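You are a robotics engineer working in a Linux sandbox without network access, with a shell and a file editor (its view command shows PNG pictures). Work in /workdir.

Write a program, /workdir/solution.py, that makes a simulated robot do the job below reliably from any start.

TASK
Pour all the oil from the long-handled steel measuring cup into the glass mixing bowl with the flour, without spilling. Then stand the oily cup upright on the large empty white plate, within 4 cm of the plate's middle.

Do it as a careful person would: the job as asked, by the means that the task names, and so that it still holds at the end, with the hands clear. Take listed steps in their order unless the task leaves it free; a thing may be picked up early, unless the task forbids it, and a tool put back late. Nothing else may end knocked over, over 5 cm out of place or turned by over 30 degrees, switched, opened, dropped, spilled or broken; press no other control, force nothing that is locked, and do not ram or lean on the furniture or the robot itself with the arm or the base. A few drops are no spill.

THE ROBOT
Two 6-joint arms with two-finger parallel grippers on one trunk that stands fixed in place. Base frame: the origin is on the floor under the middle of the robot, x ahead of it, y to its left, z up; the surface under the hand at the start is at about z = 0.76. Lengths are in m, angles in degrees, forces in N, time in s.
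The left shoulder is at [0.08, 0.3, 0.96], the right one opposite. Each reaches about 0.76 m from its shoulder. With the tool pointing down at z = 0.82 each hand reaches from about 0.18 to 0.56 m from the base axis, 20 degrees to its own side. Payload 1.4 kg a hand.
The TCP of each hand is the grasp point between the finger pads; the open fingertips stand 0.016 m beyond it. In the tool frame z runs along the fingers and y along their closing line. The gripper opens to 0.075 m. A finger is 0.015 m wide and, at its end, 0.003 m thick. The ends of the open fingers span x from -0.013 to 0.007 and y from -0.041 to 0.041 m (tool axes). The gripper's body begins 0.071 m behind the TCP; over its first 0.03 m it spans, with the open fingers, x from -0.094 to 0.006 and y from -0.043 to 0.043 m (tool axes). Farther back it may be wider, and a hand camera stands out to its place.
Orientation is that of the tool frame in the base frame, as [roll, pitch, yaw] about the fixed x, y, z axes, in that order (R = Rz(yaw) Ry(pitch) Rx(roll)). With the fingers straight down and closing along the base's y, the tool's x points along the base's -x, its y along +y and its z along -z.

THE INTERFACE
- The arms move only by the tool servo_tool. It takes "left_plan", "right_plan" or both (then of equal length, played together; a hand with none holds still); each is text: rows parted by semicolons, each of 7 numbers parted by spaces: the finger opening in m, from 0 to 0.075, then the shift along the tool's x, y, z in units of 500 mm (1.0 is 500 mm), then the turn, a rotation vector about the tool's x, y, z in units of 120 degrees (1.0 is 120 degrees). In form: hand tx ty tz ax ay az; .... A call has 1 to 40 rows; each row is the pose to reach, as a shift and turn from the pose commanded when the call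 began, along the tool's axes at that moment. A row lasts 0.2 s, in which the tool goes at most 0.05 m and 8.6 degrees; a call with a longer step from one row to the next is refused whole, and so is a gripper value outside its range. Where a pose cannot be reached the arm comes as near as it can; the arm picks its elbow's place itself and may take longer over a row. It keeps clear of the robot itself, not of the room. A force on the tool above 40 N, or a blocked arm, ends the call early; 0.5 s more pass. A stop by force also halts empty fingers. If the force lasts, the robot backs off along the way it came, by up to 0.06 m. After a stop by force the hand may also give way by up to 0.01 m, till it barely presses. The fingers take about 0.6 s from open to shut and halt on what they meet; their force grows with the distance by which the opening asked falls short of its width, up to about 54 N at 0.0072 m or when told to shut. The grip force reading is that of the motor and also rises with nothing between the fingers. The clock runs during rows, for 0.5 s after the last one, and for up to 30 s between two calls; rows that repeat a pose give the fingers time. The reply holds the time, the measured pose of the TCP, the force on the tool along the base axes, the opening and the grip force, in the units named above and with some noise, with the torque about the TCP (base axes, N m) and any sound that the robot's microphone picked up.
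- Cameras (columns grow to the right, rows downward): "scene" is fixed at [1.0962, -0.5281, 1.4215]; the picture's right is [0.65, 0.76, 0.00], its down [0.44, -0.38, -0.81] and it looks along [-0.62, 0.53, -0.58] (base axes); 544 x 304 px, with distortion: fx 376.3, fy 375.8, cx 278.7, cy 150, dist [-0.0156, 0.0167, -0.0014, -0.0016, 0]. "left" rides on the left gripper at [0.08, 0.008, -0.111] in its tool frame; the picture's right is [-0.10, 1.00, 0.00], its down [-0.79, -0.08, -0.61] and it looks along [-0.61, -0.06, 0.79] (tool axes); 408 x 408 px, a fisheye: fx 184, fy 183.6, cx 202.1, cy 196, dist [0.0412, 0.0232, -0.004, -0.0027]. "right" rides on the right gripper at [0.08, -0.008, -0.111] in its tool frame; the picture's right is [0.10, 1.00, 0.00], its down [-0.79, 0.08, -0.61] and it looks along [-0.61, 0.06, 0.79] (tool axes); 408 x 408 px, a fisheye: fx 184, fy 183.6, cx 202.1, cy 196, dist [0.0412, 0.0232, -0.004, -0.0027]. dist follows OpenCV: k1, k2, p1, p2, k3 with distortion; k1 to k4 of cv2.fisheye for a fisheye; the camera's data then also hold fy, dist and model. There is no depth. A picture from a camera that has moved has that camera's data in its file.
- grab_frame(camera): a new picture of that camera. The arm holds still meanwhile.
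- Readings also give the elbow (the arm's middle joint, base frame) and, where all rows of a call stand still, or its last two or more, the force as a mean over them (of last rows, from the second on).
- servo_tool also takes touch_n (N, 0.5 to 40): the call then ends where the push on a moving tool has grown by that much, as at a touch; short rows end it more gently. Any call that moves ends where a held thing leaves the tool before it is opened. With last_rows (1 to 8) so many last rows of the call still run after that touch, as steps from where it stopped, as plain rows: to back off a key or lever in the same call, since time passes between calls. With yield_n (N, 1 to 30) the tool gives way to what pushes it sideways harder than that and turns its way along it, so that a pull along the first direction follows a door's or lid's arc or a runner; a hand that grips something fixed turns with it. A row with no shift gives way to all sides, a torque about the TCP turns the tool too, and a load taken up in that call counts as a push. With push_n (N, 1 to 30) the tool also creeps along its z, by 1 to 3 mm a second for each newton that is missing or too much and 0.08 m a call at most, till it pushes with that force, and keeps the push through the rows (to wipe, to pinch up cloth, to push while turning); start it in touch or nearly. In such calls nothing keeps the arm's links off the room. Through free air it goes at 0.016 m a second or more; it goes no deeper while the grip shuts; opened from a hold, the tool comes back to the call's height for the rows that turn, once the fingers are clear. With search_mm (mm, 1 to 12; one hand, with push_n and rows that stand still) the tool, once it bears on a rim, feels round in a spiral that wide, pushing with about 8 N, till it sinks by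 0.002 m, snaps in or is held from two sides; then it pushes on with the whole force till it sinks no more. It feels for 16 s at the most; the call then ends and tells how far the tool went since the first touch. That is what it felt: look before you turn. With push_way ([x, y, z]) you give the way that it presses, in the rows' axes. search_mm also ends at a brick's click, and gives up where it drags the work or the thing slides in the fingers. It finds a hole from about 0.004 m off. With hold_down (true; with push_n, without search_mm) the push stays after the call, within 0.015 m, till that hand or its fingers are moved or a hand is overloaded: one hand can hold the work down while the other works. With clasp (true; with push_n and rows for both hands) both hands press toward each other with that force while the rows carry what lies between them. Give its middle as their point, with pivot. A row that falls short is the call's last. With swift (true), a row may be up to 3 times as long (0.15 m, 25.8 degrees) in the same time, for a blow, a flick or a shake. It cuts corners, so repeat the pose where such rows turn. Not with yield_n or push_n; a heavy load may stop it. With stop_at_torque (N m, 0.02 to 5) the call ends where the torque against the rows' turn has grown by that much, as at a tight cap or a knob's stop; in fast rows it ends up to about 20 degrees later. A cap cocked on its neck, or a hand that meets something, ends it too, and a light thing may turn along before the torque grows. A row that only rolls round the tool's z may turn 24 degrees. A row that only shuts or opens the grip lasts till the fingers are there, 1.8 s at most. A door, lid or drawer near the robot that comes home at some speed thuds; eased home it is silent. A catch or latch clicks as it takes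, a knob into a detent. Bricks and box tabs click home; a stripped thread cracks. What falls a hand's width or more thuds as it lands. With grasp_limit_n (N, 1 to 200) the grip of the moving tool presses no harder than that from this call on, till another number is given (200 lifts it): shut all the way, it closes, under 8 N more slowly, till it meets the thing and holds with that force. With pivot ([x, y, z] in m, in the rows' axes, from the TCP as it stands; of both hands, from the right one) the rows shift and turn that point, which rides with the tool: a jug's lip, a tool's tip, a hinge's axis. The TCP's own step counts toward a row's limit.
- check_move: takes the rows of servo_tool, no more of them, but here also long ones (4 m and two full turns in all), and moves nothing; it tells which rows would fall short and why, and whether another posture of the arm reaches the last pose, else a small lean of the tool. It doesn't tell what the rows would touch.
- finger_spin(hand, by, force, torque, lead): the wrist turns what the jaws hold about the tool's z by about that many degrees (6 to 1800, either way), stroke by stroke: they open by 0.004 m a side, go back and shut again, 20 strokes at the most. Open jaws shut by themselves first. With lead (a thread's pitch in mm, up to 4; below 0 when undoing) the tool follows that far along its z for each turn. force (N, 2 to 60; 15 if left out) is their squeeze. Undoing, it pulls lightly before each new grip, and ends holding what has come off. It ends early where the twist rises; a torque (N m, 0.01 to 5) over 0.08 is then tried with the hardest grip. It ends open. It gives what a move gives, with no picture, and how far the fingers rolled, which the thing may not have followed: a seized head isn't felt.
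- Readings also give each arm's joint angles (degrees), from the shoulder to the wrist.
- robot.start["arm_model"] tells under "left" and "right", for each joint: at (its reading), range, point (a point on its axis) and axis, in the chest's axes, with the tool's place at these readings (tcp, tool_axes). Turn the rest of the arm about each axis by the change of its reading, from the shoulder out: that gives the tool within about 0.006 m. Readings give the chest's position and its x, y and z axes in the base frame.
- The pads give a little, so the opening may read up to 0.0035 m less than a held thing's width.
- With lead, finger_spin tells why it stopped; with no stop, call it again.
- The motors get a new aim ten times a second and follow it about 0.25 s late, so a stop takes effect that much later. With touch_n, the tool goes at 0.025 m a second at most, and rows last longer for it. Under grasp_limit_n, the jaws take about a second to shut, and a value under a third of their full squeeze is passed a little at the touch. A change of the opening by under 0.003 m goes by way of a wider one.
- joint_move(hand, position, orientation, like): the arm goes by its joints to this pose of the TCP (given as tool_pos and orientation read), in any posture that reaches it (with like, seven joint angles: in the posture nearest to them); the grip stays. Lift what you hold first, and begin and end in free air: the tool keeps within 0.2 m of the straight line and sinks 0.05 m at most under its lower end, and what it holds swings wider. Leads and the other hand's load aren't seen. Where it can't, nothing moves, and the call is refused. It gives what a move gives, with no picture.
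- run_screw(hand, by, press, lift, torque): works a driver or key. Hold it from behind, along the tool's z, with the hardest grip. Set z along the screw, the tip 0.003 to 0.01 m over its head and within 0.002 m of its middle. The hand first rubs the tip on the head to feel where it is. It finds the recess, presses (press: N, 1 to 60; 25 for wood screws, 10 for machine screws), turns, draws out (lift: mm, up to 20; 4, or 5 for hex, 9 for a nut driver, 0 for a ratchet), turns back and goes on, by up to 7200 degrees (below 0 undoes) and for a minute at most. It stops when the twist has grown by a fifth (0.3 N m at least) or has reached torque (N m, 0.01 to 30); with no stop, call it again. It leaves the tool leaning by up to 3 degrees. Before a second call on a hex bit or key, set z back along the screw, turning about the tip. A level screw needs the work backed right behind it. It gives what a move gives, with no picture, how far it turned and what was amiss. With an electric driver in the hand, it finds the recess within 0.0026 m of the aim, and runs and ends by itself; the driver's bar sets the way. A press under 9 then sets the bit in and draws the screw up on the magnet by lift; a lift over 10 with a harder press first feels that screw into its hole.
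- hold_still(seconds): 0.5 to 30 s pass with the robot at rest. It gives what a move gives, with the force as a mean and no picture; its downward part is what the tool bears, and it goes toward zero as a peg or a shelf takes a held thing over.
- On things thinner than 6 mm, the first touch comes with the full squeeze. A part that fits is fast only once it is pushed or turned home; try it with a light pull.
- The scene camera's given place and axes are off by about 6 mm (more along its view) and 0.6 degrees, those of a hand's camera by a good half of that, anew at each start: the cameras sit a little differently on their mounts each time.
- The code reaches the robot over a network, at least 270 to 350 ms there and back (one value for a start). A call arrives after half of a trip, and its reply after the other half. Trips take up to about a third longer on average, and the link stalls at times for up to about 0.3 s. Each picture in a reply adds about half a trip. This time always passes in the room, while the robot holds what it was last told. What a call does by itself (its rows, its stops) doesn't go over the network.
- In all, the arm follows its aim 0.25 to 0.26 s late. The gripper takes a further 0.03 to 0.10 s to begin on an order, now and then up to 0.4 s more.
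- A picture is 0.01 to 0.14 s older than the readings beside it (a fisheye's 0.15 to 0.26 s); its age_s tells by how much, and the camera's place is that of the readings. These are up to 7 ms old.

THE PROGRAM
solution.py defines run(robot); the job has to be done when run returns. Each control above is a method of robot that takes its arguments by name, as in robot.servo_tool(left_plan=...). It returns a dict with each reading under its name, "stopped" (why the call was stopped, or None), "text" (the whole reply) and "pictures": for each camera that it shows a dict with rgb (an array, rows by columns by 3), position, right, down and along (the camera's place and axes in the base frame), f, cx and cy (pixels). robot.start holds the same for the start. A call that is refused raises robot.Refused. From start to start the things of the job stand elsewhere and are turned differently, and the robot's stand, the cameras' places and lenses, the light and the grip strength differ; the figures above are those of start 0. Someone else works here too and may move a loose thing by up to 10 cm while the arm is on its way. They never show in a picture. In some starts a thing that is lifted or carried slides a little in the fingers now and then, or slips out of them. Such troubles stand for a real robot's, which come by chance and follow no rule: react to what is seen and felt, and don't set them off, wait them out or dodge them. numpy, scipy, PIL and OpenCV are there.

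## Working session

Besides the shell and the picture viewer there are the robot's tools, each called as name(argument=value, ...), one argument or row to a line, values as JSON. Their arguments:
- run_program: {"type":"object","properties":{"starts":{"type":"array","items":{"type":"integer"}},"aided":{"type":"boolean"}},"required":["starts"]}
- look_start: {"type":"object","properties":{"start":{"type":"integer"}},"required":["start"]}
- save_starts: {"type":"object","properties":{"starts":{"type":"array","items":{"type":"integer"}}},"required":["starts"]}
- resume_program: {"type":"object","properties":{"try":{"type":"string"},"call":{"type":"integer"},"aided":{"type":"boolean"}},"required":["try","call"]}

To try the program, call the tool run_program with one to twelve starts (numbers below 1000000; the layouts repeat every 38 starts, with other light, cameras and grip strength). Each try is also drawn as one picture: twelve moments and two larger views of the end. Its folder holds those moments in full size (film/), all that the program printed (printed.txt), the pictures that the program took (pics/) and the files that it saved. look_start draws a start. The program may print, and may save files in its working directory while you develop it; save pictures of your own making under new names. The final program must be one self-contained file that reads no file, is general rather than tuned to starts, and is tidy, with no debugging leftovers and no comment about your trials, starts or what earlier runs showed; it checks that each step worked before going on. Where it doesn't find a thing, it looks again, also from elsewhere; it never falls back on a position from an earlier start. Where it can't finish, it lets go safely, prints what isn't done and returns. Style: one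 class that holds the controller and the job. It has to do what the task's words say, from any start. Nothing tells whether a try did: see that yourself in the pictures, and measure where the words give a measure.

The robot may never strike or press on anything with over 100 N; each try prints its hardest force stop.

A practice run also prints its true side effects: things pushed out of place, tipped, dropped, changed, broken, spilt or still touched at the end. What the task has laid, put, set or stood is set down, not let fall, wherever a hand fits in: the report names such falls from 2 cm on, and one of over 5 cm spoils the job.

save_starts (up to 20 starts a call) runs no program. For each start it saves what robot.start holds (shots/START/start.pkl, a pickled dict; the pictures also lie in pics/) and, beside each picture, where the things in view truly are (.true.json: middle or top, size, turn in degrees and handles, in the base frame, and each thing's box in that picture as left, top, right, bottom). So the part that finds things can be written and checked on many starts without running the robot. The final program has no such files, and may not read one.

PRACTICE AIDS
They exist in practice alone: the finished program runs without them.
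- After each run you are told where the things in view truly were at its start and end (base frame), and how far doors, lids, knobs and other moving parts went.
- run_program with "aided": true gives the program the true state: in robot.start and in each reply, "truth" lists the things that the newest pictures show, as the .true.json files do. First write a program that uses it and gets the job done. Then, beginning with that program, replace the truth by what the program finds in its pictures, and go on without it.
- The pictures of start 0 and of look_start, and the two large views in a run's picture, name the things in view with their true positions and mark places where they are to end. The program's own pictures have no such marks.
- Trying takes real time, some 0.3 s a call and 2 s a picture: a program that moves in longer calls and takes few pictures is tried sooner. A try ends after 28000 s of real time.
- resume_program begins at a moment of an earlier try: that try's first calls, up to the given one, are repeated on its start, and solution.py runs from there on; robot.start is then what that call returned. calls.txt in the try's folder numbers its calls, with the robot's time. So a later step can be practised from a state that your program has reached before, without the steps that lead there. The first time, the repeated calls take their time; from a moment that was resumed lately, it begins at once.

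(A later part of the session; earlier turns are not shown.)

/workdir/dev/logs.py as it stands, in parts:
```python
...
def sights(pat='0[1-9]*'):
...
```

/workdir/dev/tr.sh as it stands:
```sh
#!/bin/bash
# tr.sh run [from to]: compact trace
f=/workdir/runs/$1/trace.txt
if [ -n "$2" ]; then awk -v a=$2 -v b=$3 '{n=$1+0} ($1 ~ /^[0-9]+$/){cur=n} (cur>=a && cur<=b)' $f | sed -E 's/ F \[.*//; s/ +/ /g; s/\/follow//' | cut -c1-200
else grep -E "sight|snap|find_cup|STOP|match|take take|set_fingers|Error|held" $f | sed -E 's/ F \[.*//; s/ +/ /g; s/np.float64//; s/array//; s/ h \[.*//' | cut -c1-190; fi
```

View /workdir/out/a.png

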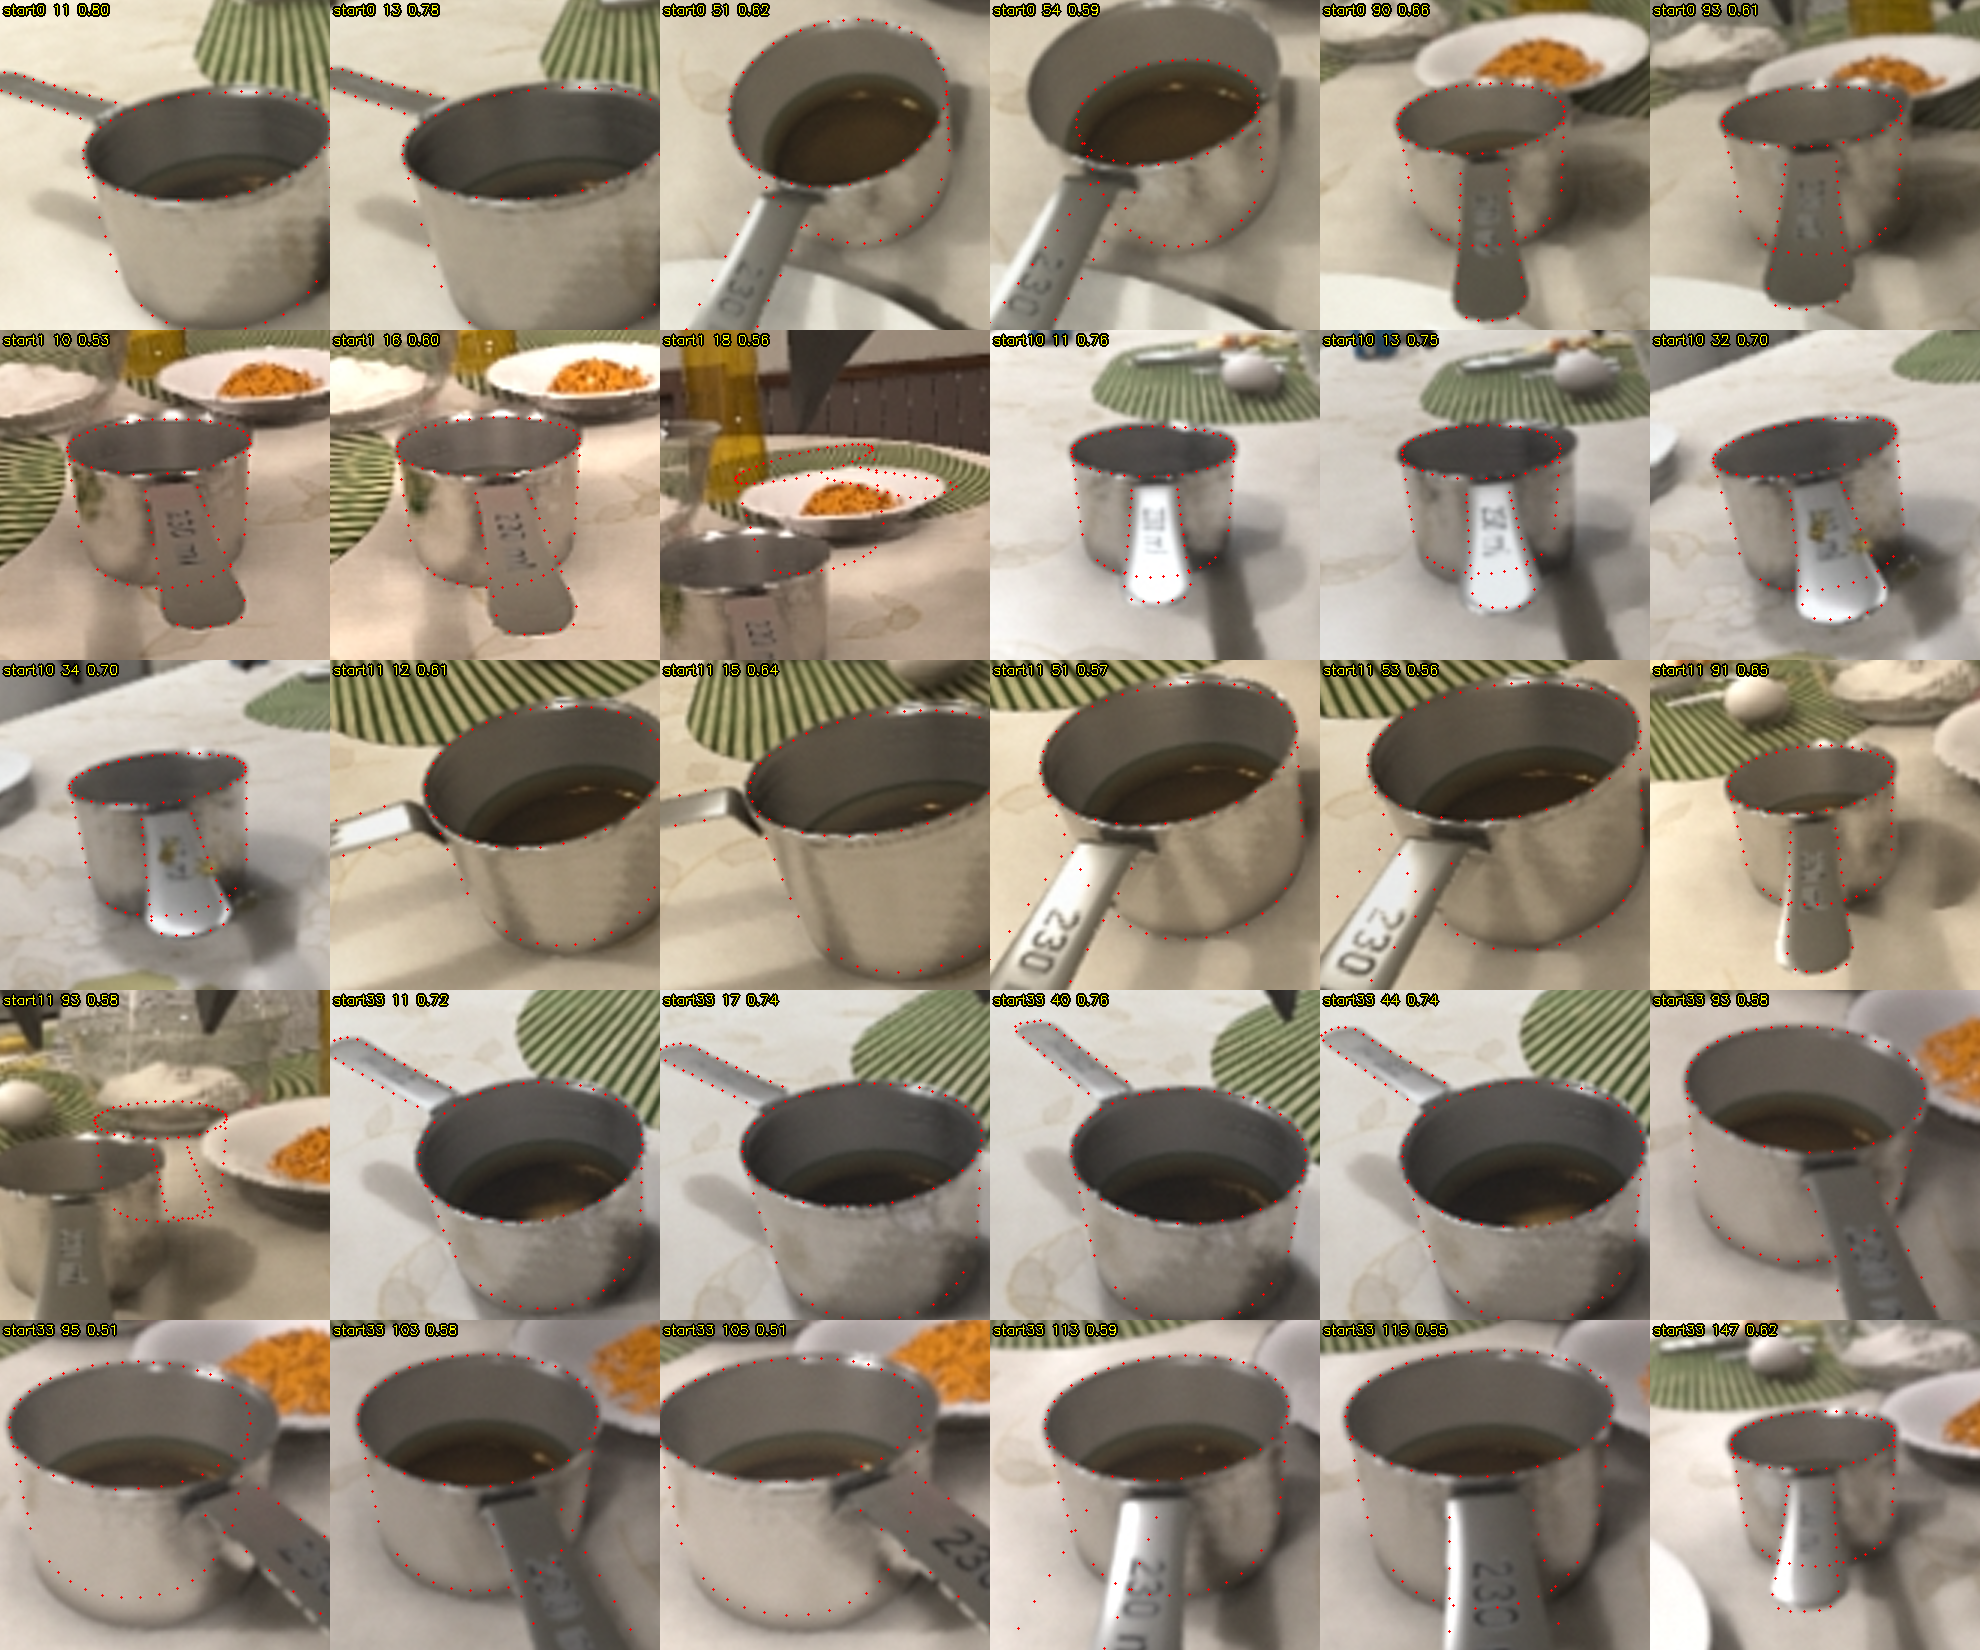

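```bash
cd /workdir; dev/tr.sh 010_start33 9 62 | grep -v survey; cd dev; python3 - <<'EOF'
from logs import *
for s in sights('010*'):
    if s['run'].endswith(('33','10')) and s['n']<100:
        p=s['p']; H=s['hand']; print(s['run'],s['n'],(np.array(p['position'])-H[:3,3])@H[:3,:3]*1e3,np.array(p['along'])@H[:3,:3]*57.3,p['age_s'],s['e']['last'][s['side']+'_joint angles'])
EOF
```

```text
 9 t27 take/travel r 10 pos [ 479.4 -321.8 1094.7] err [-3.5 -0.4 3.3] [0.2 0.2 0.4] op 42.0
 10 t31 take/travel r 14 pos [ 589.8 -128.8 905.2] err [ 3.5 -1.8 2.2] [0.4 0.5 0.4] op 42.0
 match 0.72
 11 t31 take sight True cup [634.9 -84.2 812. ] 31.5 sag 5.4 twist [-2.5 -3.6 2.2] shift [6.7 5.2 0. ] TRUE [668. -58. 786.] yaw 33.0 tilt 0 h [709. -31. 810.]
 12 t34 take/go r 5 pos [ 594.4 -124.7 875.4] err [-8.2 -6.8 -2.6] [-0.9 -0.7 0.5] op 42.0
 13 t34 take/go/settle r 3 pos [ 595.5 -124. 877.7] err [-7.1 -6.1 -0.3] [-0.7 -1.1 0.5] op 42.0
 14 t36 take/go/settle r 3 pos [ 596.8 -123.3 878.1] err [-5.8 -5.4 0.1] [-0.6 -1.5 0.6] op 42.0
 15 t37 take/go/settle r 3 pos [ 596.2 -123.6 880.8] err [-6.4 -5.7 2.8] [-0.4 -1.6 0.5] op 42.0
 16 t38 take/go/settle r 3 pos [ 596.3 -122.8 880.7] err [-6.3 -4.9 2.7] [-0.3 -1.8 0.5] op 42.0
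 match 0.74
 17 t38 take sight True cup [643.4 -79.2 812. ] 30.9 sag 0.8 twist [-2.7 -3.3 2.4] shift [15.2 10.2 0. ] TRUE [668. -58. 786.] yaw 33.0 tilt 0 h [709. -31. 810.]
 18 t40 take/go r 9 pos [ 601.6 -121. 890.4] err [-21. -12.2 62.4] [ 1.1 -3.8 0.9] op 42.0
 19 t42 take/go/settle r 10 pos [ 592.9 -124.4 850.1] err [-29.7 -15.6 22.1] [-0.9 0.7 0.8] op 42.0
 20 t43 take/go/settle r 7 pos [ 604.5 -119. 884.4] err [-18.1 -10.2 56.4] [ 1.4 -4.2 0.9] op 42.0
 21 t44 take/go/settle r 9 pos [ 594.4 -123.2 848.4] err [-28.2 -14.4 20.4] [-0.7 0.3 0.8] op 42.0
 22 t45 take/go/settle r 6 pos [ 601.4 -120.1 859.3] err [-21.2 -11.3 31.3] [ 0.3 -2. 0.7] op 42.0
 23 t47 take/go r 13 pos [ 602.5 -119.4 859.1] err [-21.6 -11.1 56.1] [ 0.5 -2.2 0.8] op 42.0
 24 t48 take/go/settle r 9 pos [ 602.9 -119.1 852.5] err [-21.2 -10.8 49.5] [ 0.6 -2. 0.7] op 42.0
 25 t49 take/go/settle r 8 pos [ 599.8 -119.9 835.5] err [-24.3 -11.6 32.5] [-0.1 -0.6 0.7] op 42.0
 26 t51 take/go/settle r 7 pos [ 601.6 -119.5 835.6] err [-22.5 -11.2 32.6] [ 0.1 -1. 0.7] op 42.0
 27 t52 take/go/settle r 7 pos [ 602.2 -119. 834.4] err [-21.9 -10.7 31.4] [ 0.2 -1.1 0.7] op 42.0
 28 t54 take/set_fingers r 5 pos [ 605.4 -117.5 845.2] err [ 3.2 1.5 10.8] [ 0.5 -1.2 0.1] op 0.1
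 29 t56 take/let_go/set_fingers r 5 pos [ 604.8 -117.4 837.5] err [-0.6 0.1 -7.7] [-0. 0.6 0.1] op 42.0
 30 t58 take/let_go/go r 11 pos [ 587.3 -125. 927.3] err [ 6.2 0.3 -10.2] [ 0.8 -1.7 0.1] op 42.0
 32 t63 park/travel r 14 pos [ 487.6 -315.8 1091.2] err [ 2.6 5. -12.5] [-0.9 2. -0.4] op 42.0
 33 t66 park/travel r 10 pos [ 328.9 -420.5 1083.4] err [-1.1 -0.5 3.4] [-0.1 -0.2 -0.4] op 42.0
 34 t66 find_cup (array([643.3, -79.2, 812. ]), np.float64(33.0))
 34 t66 take take right rim az -29 tilt 42
 35 t75 take/travel r 10 pos [ 489.8 -322.9 1095.4] err [-5. -0.5 2.2] [0.4 0.5 0.7] op 42.0
 36 t79 take/travel r 15 pos [ 604.9 -129.9 904.4] err [ -2.2 -10.3 1.4] [-0.2 1.1 0.3] op 42.0
 37 t80 take/travel/settle r 3 pos [ 614.7 -121.8 927.8] err [ 7.6 -2.2 24.8] [ 1.7 -3.5 0.1] op 42.0
 38 t82 take/travel/settle r 5 pos [ 601.9 -121.8 894. ] err [-5.2 -2.2 -9. ] [-0.9 1.1 -0.2] op 42.0
 39 t83 take/travel/settle r 3 pos [ 604.5 -120.8 898.3] err [-2.6 -1.2 -4.7] [-0.5 0.2 -0.2] op 42.0
 match 0.76
 40 t83 take sight True cup [638.4 -81.6 812. ] 31.5 sag -18.3 twist [ 0.2 -1.1 -0.2] shift [10.2 7.9 0. ] TRUE [668. -58. 786.] yaw 33.0 tilt 0 h [709. -31. 810.]
 41 t86 take/go r 4 pos [ 607. -119.3 868.2] err [-4.7 -1.1 -9.8] [-1. 1.8 0.3] op 42.0
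 42 t88 take/go/settle r 3 pos [ 610.2 -118.3 870.4] err [-1.5 -0.1 -7.6] [-0.5 1.1 -0.1] op 42.0
 43 t89 take/go/settle r 3 pos [ 611.7 -117.9 875.5] err [ 0. 0.3 -2.5] [ 0.2 -0.3 0. ] op 42.0
 match 0.74
 44 t89 take sight True cup [636. -86.5 812. ] 31.1 sag 6.7 twist [-2. -4.6 1.7] shift [7.8 3. 0. ] TRUE [668. -58. 786.] yaw 33.0 tilt 0 h [709. -31. 810.]
 45 t93 take/go r 11 pos [ 616.2 -118.9 819.4] err [-4.7 0.1 -8.6] [-0.7 1.3 -0.1] op 42.0
 46 t95 take/go/settle r 3 pos [ 630.9 -116. 849.3] err [10. 3. 21.3] [ 1.3 -2.9 -0.3] op 42.0
 47 t96 take/go/settle r 4 pos [ 624.5 -117.5 833.8] err [3.6 1.5 5.8] [ 0.7 -1.6 -0. ] op 42.0
 48 t98 take/go/settle r 3 pos [ 609.5 -125.5 813.7] err [-11.4 -6.5 -14.3] [-1.5 3.7 0.1] op 42.0
 49 t100 take/go/settle r 4 pos [ 622.7 -117.6 831.7] err [1.8 1.4 3.7] [ 0.5 -0.8 0.3] op 42.0
 50 t102 take/go r 7 pos [ 623.6 -117.6 807.4] err [1.2 1. 4.4] [ 0.3 -0.5 0.1] op 42.0
 51 t103 take/go/settle r 3 pos [ 622.1 -118.8 797.6] err [-0.3 -0.2 -5.4] [-0.2 0.6 -0. ] op 42.0
 52 t105 take/go/settle r 3 pos [ 622.3 -118.7 806. ] err [-0.1 -0.1 3. ] [ 0.2 -0.2 -0.1] op 42.0
 53 t107 take/set_fingers r 5 pos [ 624.4 -117.9 810.4] err [2.1 0.8 4.4] [-0.1 -0.4 -0.1] op 4.6
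 54 t110 take/go r 10 pos [ 611.7 -123.1 837.3] err [ -4.8 -2.6 -15.7] [-0.5 1.3 -0.2] op 2.0
 55 t111 take/go/settle r 4 pos [ 619.8 -119.3 872.5] err [ 3.3 1.2 19.5] [ 0.7 -1.5 -0.1] op 2.0
 56 t113 take/go/settle r 4 pos [ 608.3 -125.3 826.1] err [ -8.2 -4.8 -26.9] [-1.7 3.3 -0.1] op 2.0
 57 t115 take/go/settle r 5 pos [ 618.4 -119. 867.5] err [ 1.9 1.5 14.5] [ 0.9 -1.6 0.3] op 2.0
 58 t116 take/go/settle r 3 pos [ 616.4 -119.2 852.1] err [-0.1 1.3 -0.9] [0.1 0. 0.2] op 2.0
 60 t116 snap believed [667. -64.4 835.1] 31 tilt 0 TRUE [659. -78. 795.] yaw 22.0 tilt 9 h [707. -58. 811.]
 62 t126 set_aside/travel r 20 pos [610.5 -78.5 892.4] err [-1.4 -1. -7.7] [-0.8 0.5 -0.5] op 2.0
010_start10 11 [  80.6    7.9 -110.6] [-34.9  -3.4  45.3] 0.165 [21.0, 18.2, 0.0, 116.0, -5.8, 71.7, -13.9]
010_start10 13 [  80.1    8.  -110.4] [-35.   -3.4  45.3] 0.169 [22.7, 22.7, 0.0, 113.5, -7.8, 75.0, -15.4]
010_start10 32 [  80.4    7.8 -110.5] [-34.9  -3.5  45.3] 0.168 [43.2, 10.7, 0.0, 129.8, -11.5, 119.3, 13.2]
010_start10 34 [  80.5    7.7 -110.6] [-35.   -3.4  45.2] 0.171 [41.3, 9.5, 0.0, 130.9, -9.5, 114.8, 15.6]
010_start33 11 [  79.9   -7.5 -110.9] [-35.    3.3  45.3] 0.234 [25.1, 57.1, 0.0, 41.0, 61.0, 126.7, 57.4]
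010_start33 17 [  79.8   -7.8 -110.6] [-34.9   3.4  45.3] 0.24 [25.3, 70.0, 0.0, 21.9, 71.1, 126.8, 59.4]
010_start33 40 [  78.2   -7.9 -112.8] [-35.    3.4  45.2] 0.212 [24.5, 70.5, 0.0, 16.0, 71.0, 122.6, 45.9]
010_start33 44 [  79.8   -7.5 -111.2] [-34.9   3.4  45.3] 0.209 [24.3, 59.8, 0.0, 39.1, 54.3, 122.2, 47.4]
010_start33 93 [  81.1    7.8 -111. ] [-34.8  -3.5  45.3] 0.18 [25.3, 45.1, 0.0, 68.8, 22.7, 61.8, -27.1]
010_start33 95 [  80.9    7.9 -111.1] [-34.9  -3.5  45.3] 0.153 [25.2, 50.7, 0.0, 62.6, 25.0, 54.8, -40.2]
```

```bash
cd /workdir && ls && ls dev && wc -l dev/*.py
```

```text
dev
out
pics
runs
shots
solution.py
start0
build.sh
cam.py
common.py
kin.py
lib.py
logs.py
p_arm.py
p_dev.py
p_fit.py
p_head.py
p_job.py
p_plan.py
p_scene.py
t_fit0.py
t_fit1.py
t_hand.py
t_plan.py
t_pour.py
t_scene.py
t_v.py
tr.sh
   15 dev/cam.py
   15 dev/common.py
   52 dev/kin.py
   48 dev/lib.py
   36 dev/logs.py
  131 dev/p_arm.py
   59 dev/p_dev.py
   76 dev/p_fit.py
   64 dev/p_head.py
  344 dev/p_job.py
   93 dev/p_plan.py
  184 dev/p_scene.py
   27 dev/t_fit0.py
   12 dev/t_fit1.py
   14 dev/t_hand.py
   29 dev/t_plan.py
   11 dev/t_pour.py
   32 dev/t_scene.py
    9 dev/t_v.py
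 1251 total
```

```bash
cd /workdir && cat dev/p_head.py dev/p_scene.py dev/p_fit.py
```

```text
"""Pour the oil from the steel measuring cup into the mixing bowl, then stand the cup on the white plate."""
import itertools

import cv2
import numpy as np
from scipy import ndimage, optimize, signal
from scipy.spatial.transform import Rotation

UP = np.array([0.0, 0.0, 1.0])
TABLE = 0.76

# The things of the job (m). The cup's frame lies in the middle of its mouth, x along the handle.
CUP_RADIUS, CUP_FOOT_RADIUS, CUP_HEIGHT = 0.0375, 0.034, 0.052
HANDLE_END, HANDLE_WIDTH = 0.126, 0.017
RIM = TABLE + CUP_HEIGHT
PLATE_RADIUS, PLATE_TOP, PLATE_FLOOR = 0.099, TABLE + 0.019, TABLE + 0.006
BOWL_RADIUS, BOWL_TOP = 0.101, TABLE + 0.09
FLOUR_RADIUS, FLOUR_LEVEL = 0.06, TABLE + 0.024
DISH_RADIUS, DISH_TOP = 0.084, TABLE + 0.031
BOTTLE_RADIUS, BOTTLE_TOP = 0.043, TABLE + 0.222


def turn(axis, degrees):
    """Rotation matrix (or a stack of them) about the x, y or z axis."""
    angle = np.radians(np.asarray(degrees, float))
    i, j = {"x": (1, 2), "y": (2, 0), "z": (0, 1)}[axis]
    matrix = np.tile(np.eye(3), angle.shape + (1, 1))
    matrix[..., i, i] = matrix[..., j, j] = np.cos(angle)
    matrix[..., j, i] = np.sin(angle)
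    matrix[..., i, j] = -np.sin(angle)
    return matrix


def frame(position, rotation=np.eye(3)):
    """Homogeneous transform (or a stack of them)."""
    position, rotation = np.asarray(position, float), np.asarray(rotation, float)
    pose = np.tile(np.eye(4), np.broadcast_shapes(position.shape[:-1], rotation.shape[:-2]) + (1, 1))
    pose[..., :3, :3], pose[..., :3, 3] = rotation, position
    return pose


def place(pose, points):
    """Points of a frame, given in its parent."""
    return points @ np.swapaxes(pose[..., :3, :3], -1, -2) + pose[..., None, :3, 3]


def heading(degrees):
    return turn("z", degrees)[..., 0]


def bearing(vector):
    return np.degrees(np.arctan2(vector[..., 1], vector[..., 0]))


def wrap(degrees):
    return (degrees + 180.0) % 360.0 - 180.0


def apart(first, second):
    """Distance and angle (degrees) between poses."""
    cosine = (np.sum(first[..., :3, :3] * second[..., :3, :3], (-2, -1)) - 1) / 2
    return np.linalg.norm(first[..., :3, 3] - second[..., :3, 3], axis=-1), np.degrees(np.arccos(np.clip(cosine, -1, 1)))


# ---------------------------------------------------------------- pictures

CELL = 0.0025
GRID = np.stack(np.meshgrid(np.arange(0.15, 1.05, CELL), np.arange(-0.7, 0.7, CELL), indexing="ij"), -1)


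def project(picture, points):
    """Pixels (column, row) of points in the base frame; those out of sight lie far outside the picture."""
    axes = np.array([picture["right"], picture["down"], picture["along"]], float)
    x, y, z = np.moveaxis((points - np.asarray(picture["position"], float)) @ axes.T, -1, 0)
    dist = picture["dist"]
    angle = np.arctan2(np.hypot(x, y), z)
    if picture["model"] == "fisheye":
        scale = angle * np.polyval([*dist[::-1], 1.0], angle ** 2) / np.maximum(np.hypot(x, y), 1e-9)
        u, v, seen = x * scale, y * scale, angle < 1.08
    else:
        x, y = x / np.maximum(z, 1e-3), y / np.maximum(z, 1e-3)
        r2 = x * x + y * y
        scale = np.polyval([dist[4], dist[1], dist[0], 1.0], r2)
        u = x * scale + 2 * dist[2] * x * y + dist[3] * (r2 + 2 * x * x)
        v = y * scale + 2 * dist[3] * x * y + dist[2] * (r2 + 2 * y * y)
        seen = angle < 1.0
    pixels = np.stack([u * picture["f"] + picture["cx"], v * picture["fy"] + picture["cy"]], -1)
    return np.where(seen[..., None], pixels, -1000.0)


def in_picture(picture, pixels):
    return np.all((pixels >= 0) & (pixels <= np.array(picture["rgb"].shape[1::-1]) - 1), -1)


def sample(image, pixels):
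    """Interpolated values of an image at pixels (column, row)."""
    flat = pixels.reshape(-1, 2).astype(np.float32)
    padded = np.concatenate([flat, np.zeros((-len(flat) % 1024, 2), np.float32)]).reshape(-1, 1024, 2)
    values = cv2.remap(image, padded, None, cv2.INTER_LINEAR, borderMode=cv2.BORDER_REPLICATE)
    return values.reshape(-1, *image.shape[2:])[:len(flat)].reshape(pixels.shape[:-1] + image.shape[2:])


def at_height(xy, z):
    xy = np.asarray(xy, float)[..., :2]
    return np.concatenate([xy, np.full(xy.shape[:-1] + (1,), z)], -1)


def balanced(picture):
    """The picture's colours relative to the tablecloth, which is the commonest bright surface."""
    rgb = picture["rgb"].astype(np.float32)
    pixels = project(picture, at_height(GRID[::4, ::4], TABLE))
    colours = sample(rgb, pixels[in_picture(picture, pixels)])
    light = colours.mean(1)
    low, high = np.percentile(light, [70, 92])
    return rgb / np.maximum(np.median(colours[(light >= low) & (light <= high)], 0), 1.0)


def covered(picture, balls):
    """Mask of the pixels that these balls (x, y, z, radius) hide."""
    mask = np.zeros(picture["rgb"].shape[:2], np.uint8)
    distances = np.linalg.norm(balls[:, :3] - picture["position"], axis=1)
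    for pixel, radius, distance in zip(project(picture, balls[:, :3]), balls[:, 3], distances):
        if distance > 0.1:
            cv2.circle(mask, tuple(int(value) for value in pixel), int(picture["f"] * radius / distance), 1, -1)
    return mask


def top_down(picture, z):
    """The picture's colours laid onto the level plane at height z, and where it has a free view of that plane."""
    pixels = project(picture, at_height(GRID, z))
    return sample(picture["colours"], pixels), in_picture(picture, pixels) & (sample(picture["hidden"], pixels) == 0)


def blueness(colours):
    return (colours[..., 2] - colours[..., :2].mean(-1)) / (colours.mean(-1) + 0.05)


def greenness(colours):
    return (colours[..., 1] - colours[..., ::2].mean(-1)) / (colours.mean(-1) + 0.05)


def disc_mean(image, outer, inner=0.0):
    """Mean of a top-down image over the disc or annulus round each cell."""
    n = int(outer / CELL) + 1
    radius = np.hypot(*np.mgrid[-n:n + 1, -n:n + 1]) * CELL
    kernel = ((radius <= outer) & (radius >= inner)).astype(np.float32)
    return signal.fftconvolve(image.astype(np.float32), kernel / kernel.sum(), "same")


def seen_mean(image, seen, outer, inner=0.0):
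    """The same mean, over the cells in sight only."""
    return disc_mean(image * seen, outer, inner) / np.maximum(disc_mean(seen, outer, inner), 0.2)


def ring_response(image, seen, radius, softness):
    """For each cell, the share (-1 to 1) of a circle round it across which the image falls outward."""
    slopes = [ndimage.gaussian_filter(image, 1.0, order=order) for order in ((1, 0), (0, 1))]
    weight = ndimage.binary_erosion(seen, iterations=3) / (np.hypot(*slopes) + softness)
    n = int(radius / CELL) + 3
    offsets = np.mgrid[-n:n + 1, -n:n + 1] * CELL
    distance = np.hypot(*offsets) + 1e-9
    band = np.exp(-0.5 * ((distance - radius) / (0.7 * CELL)) ** 2)
    return sum(signal.fftconvolve(slope * weight, offset / distance * band / band.sum(), "same")
               for slope, offset in zip(slopes, offsets))


def peak(score, least):
    """Place (x, y) of the highest score, or None if it is under the least."""
    cell = np.unravel_index(np.argmax(score), score.shape)
    if score[cell] < least:
        return None
    near = (np.linalg.norm(GRID - GRID[cell], axis=-1) < 0.015) * np.maximum(score - 0.85 * score[cell], 0)
    return np.tensordot(near, GRID, 2) / near.sum()


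def plate_score(picture):
    """A large disc, whiter than the cloth and with no food on it."""
    colours, seen = top_down(picture, PLATE_TOP)
    white = colours[..., 2] + 3 * blueness(colours)
    china = disc_mean((white > 1.0) & (colours[..., 2] > 0.7) & seen, PLATE_RADIUS - 0.008)
    food = disc_mean((blueness(colours) < -0.4) & (colours[..., 0] > 0.6) & seen, 0.06)
    return ring_response(white, seen, PLATE_RADIUS, 0.015) * np.clip(2 * china, 0, 1) - food


def dish_score(picture):
    """A smaller white disc with orange food on it."""
    colours, seen = top_down(picture, DISH_TOP)
    white = colours[..., 2] + 3 * blueness(colours)
    food = disc_mean((blueness(colours) < -0.4) & (colours[..., 0] > 0.6) & seen, 0.05)
    return ring_response(white, seen, DISH_RADIUS, 0.03) * np.clip(5 * food, 0, 1)


def flour_score(picture):
    """A pale round heap that ends on all sides at about the flour's radius."""
    colours, seen = top_down(picture, FLOUR_LEVEL)
    smooth = ndimage.gaussian_filter(colours, (1.3, 1.3, 0))
    pale = np.clip((smooth[..., 2] - 0.45) / 0.3, 0, 1) * np.clip((blueness(smooth) + 0.05) / 0.06, 0, 1)
    heap = seen_mean(pale, seen, FLOUR_RADIUS - 0.004)
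    around = seen_mean(pale, seen, FLOUR_RADIUS + 0.028, FLOUR_RADIUS + 0.004)
    outline = np.max([ring_response(smooth[..., 2], seen, FLOUR_RADIUS + more, 0.03) for more in (-0.005, 0, 0.005)], 0)
    outline /= np.maximum(disc_mean(seen, FLOUR_RADIUS + 0.008, FLOUR_RADIUS), 0.6)
    return (heap * (1 + outline) - around) / 1.5 * (disc_mean(seen, FLOUR_RADIUS) > 0.45)


def mouth_score(picture, rim):
    """The cup's mouth: a dark disc of grey steel and brown oil."""
    colours, seen = top_down(picture, rim)
    light = colours.mean(-1)
    smooth = ndimage.gaussian_filter(colours, (1, 1, 0))
    inside = (colours.max(-1) < 0.68) & (np.abs(greenness(smooth)) < 0.14) & seen
    return ring_response(-light, seen, CUP_RADIUS - 0.001, 0.03) * disc_mean(inside, CUP_RADIUS - 0.006)


def handle_score(picture, middle, yaws):
    """For each yaw, how clearly a steel strip with two straight edges and a tip runs out from the cup's mouth."""
    step = 0.002
    along, across = np.meshgrid(np.arange(0.046, 0.138, step), np.arange(-10, 11) * step, indexing="ij")
    points = np.stack([along, across, 0 * along], -1).reshape(-1, 3)
    colours = sample(picture["colours"], project(picture, place(frame(middle, turn("z", yaws)), points)))
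    colours = colours.reshape(len(yaws), *along.shape, 3)
    shaft, tip = along[:, 0] < HANDLE_END - 0.008, np.abs(along[:, 0] - HANDLE_END) < 0.006
    sides, end = 0, 0
    for channel, softness in ((colours.mean(-1), 0.02), (blueness(colours), 0.012)):
        lengthwise, crosswise = np.gradient(ndimage.gaussian_filter(channel, (0, 1.0, 0.5)), axis=(1, 2))
        size = np.hypot(2 * lengthwise, crosswise) + softness
        sides = sides + (crosswise / size)[:, shaft].mean(1) ** 2
        end = end + (2 * lengthwise / size)[:, tip, 8:13].mean(2) ** 2
    first, second = np.sqrt(sides[:, 5:8].max(1)), np.sqrt(sides[:, 13:16].max(1))
    steel = np.clip(0.5 + blueness(colours[:, shaft, 8:13]) / 0.06, 0, 1).mean((1, 2))
    mat = np.clip((greenness(colours[:, shaft, 8:13].mean(2)) - 0.04) / 0.08, 0, 1).mean(1)
    return (first + second + np.minimum(first, second) + np.sqrt(end.max(1)) + 1.5 * steel) / 5.5 * (1 - mat)


def cap_score(picture):
    """The bottle's pink cap."""
    colours, seen = top_down(picture, BOTTLE_TOP - 0.012)
    pink = (greenness(colours) < -0.5) & (colours[..., 2] > colours[..., 1]) & (colours[..., 0] > 0.25) & seen
    return disc_mean(pink, 0.042)


def clutter(picture, cup_balls):
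    """For each cell, the share of a cup-sized patch round it that is not bare cloth, the cup itself aside."""
    colours, seen = top_down(dict(picture, hidden=picture["hidden"] | covered(picture, cup_balls)), TABLE)
    smooth = ndimage.gaussian_filter(colours, (1, 1, 0))
    cloth = (np.abs(greenness(smooth)) < 0.06) & (np.abs(blueness(smooth)) < 0.15) & (smooth.mean(-1) > 0.4)
    return disc_mean(seen & ~cloth, CUP_RADIUS + 0.01)


# ---------------------------------------------------------------- the cup's pose from its outline

def cup_outline(eye):
    """The curves of the cup that show as edges from an eye point in its frame, as (weight, points); mouth first."""
    toward, half = bearing(eye), np.degrees(np.arccos(min(CUP_RADIUS / np.hypot(*eye[:2]), 0.9)))
    shaft, depth = np.linspace(0.05, HANDLE_END - 0.008, 10)[:, None], np.linspace(0.12, 0.8, 6)[:, None]
    arc = heading(np.linspace(-50, 50, 5))
    curves = [(3.0, CUP_RADIUS * heading(np.linspace(0, 360, 40, endpoint=False))),
              (0.4, [HANDLE_END - 0.005, 0, -0.001] + arc * [0.005, HANDLE_WIDTH / 2, 0]),
              (0.4, (CUP_FOOT_RADIUS - 0.003) * heading(toward + np.linspace(-60, 60, 12)) - (CUP_HEIGHT - 0.002) * UP)]
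    for side in (-1, 1):
        curves.append((0.7, shaft * [1, 0, 0] + [0, side * HANDLE_WIDTH / 2, -0.001]))
        radius = CUP_RADIUS + depth * (CUP_FOOT_RADIUS - CUP_RADIUS)
        curves.append((0.3, radius * heading(toward + side * half) - depth * CUP_HEIGHT * UP))
    return curves


def slope_image(picture, blur):
    """Slopes of brightness and of blueness, along the columns and the rows."""
    colours = picture["colours"]
    return np.stack([ndimage.gaussian_filter(channel, blur, order=order) * blur for channel in
                     (colours.mean(-1), 0.7 * blueness(colours)) for order in ((0, 1), (1, 0))], -1)


def outline_match(picture, slopes, curves, poses, softness):
    """For each pose, how well (0 to 1) edges of the picture run along the curves, with the mouth dark inside."""
    total = 0
    for k, (weight, points) in enumerate(curves):
        pixels = project(picture, place(poses, points))
        tangent = np.gradient(pixels, axis=-2)
        tangent /= np.linalg.norm(tangent, axis=-1, keepdims=True) + 1e-9
        slope = sample(slopes, pixels) * in_picture(picture, pixels)[..., None]
        across = slope[..., 1::2] * tangent[..., :1] - slope[..., ::2] * tangent[..., 1:]
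        across /= np.linalg.norm(slope, axis=-1, keepdims=True) + softness
        match = across[..., 0].mean(-1) if k == 0 else np.linalg.norm(across.mean(-2), axis=-1)
        total = total + weight * match
    return total / sum(weight for weight, _ in curves)


def climb(score, start, spread, rounds=12, count=300):
    """The numbers near a start that score highest, by drawing samples round the best ones again and again."""
    random, mean, scatter = np.random.default_rng(0), np.array(start, float), np.diag(np.square(spread))
    for _ in range(rounds):
        trials = random.multivariate_normal(mean, scatter, count)
        best = trials[np.argsort(-score(trials))[:count // 8]]
        scatter = 0.3 * scatter + 0.7 * (best - mean).T @ (best - mean) / len(best)
        mean = best.mean(0)
    return mean


def fit_cup(picture, guess, reach, doubt):
    """(cup pose, match) near a guess. reach is how far off it may be; doubt(poses) tells how unlikely poses are."""
    sight = np.array(picture["position"]) - guess[:3, 3]
    axes = turn("z", bearing(sight)) @ turn("y", -np.degrees(np.arctan2(sight[2], np.hypot(*sight[:2]))))
    curves = cup_outline(sight @ guess[:3, :3])

    def poses(numbers):
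        rotation = Rotation.from_rotvec(numbers[..., 3:], degrees=True).as_matrix()
        return frame(guess[:3, 3] + numbers[..., :3] @ axes.T, rotation @ guess[:3, :3])

    def scorer(blur, softness):
        slopes = slope_image(picture, blur)
        return lambda numbers: outline_match(picture, slopes, curves, poses(numbers), softness) - doubt(poses(numbers))

    coarse, fine = scorer(2.0, 0.02), scorer(0.8, 0.04)
    steps = np.arange(-reach, reach + 0.001, 0.004)
    grid = np.array(list(itertools.product(np.linspace(-reach, reach, 5), steps, steps, [0], [0], [0])))
    values, found = coarse(grid), []
    for _ in range(3):
        start = grid[np.argmax(values)]
        values[np.linalg.norm(grid[:, 1:3] - start[1:3], axis=1) < 0.012] = -np.inf
        found.append(climb(coarse, start, [0.015, 0.003, 0.003, 2.5, 2.5, 5.0], 6))
    best = climb(fine, found[np.argmax(coarse(np.array(found)))], [0.006, 0.001, 0.001, 1.5, 1.5, 2.0])
    return poses(best), outline_match(picture, slope_image(picture, 1.0), curves, poses(best), 0.015)
```

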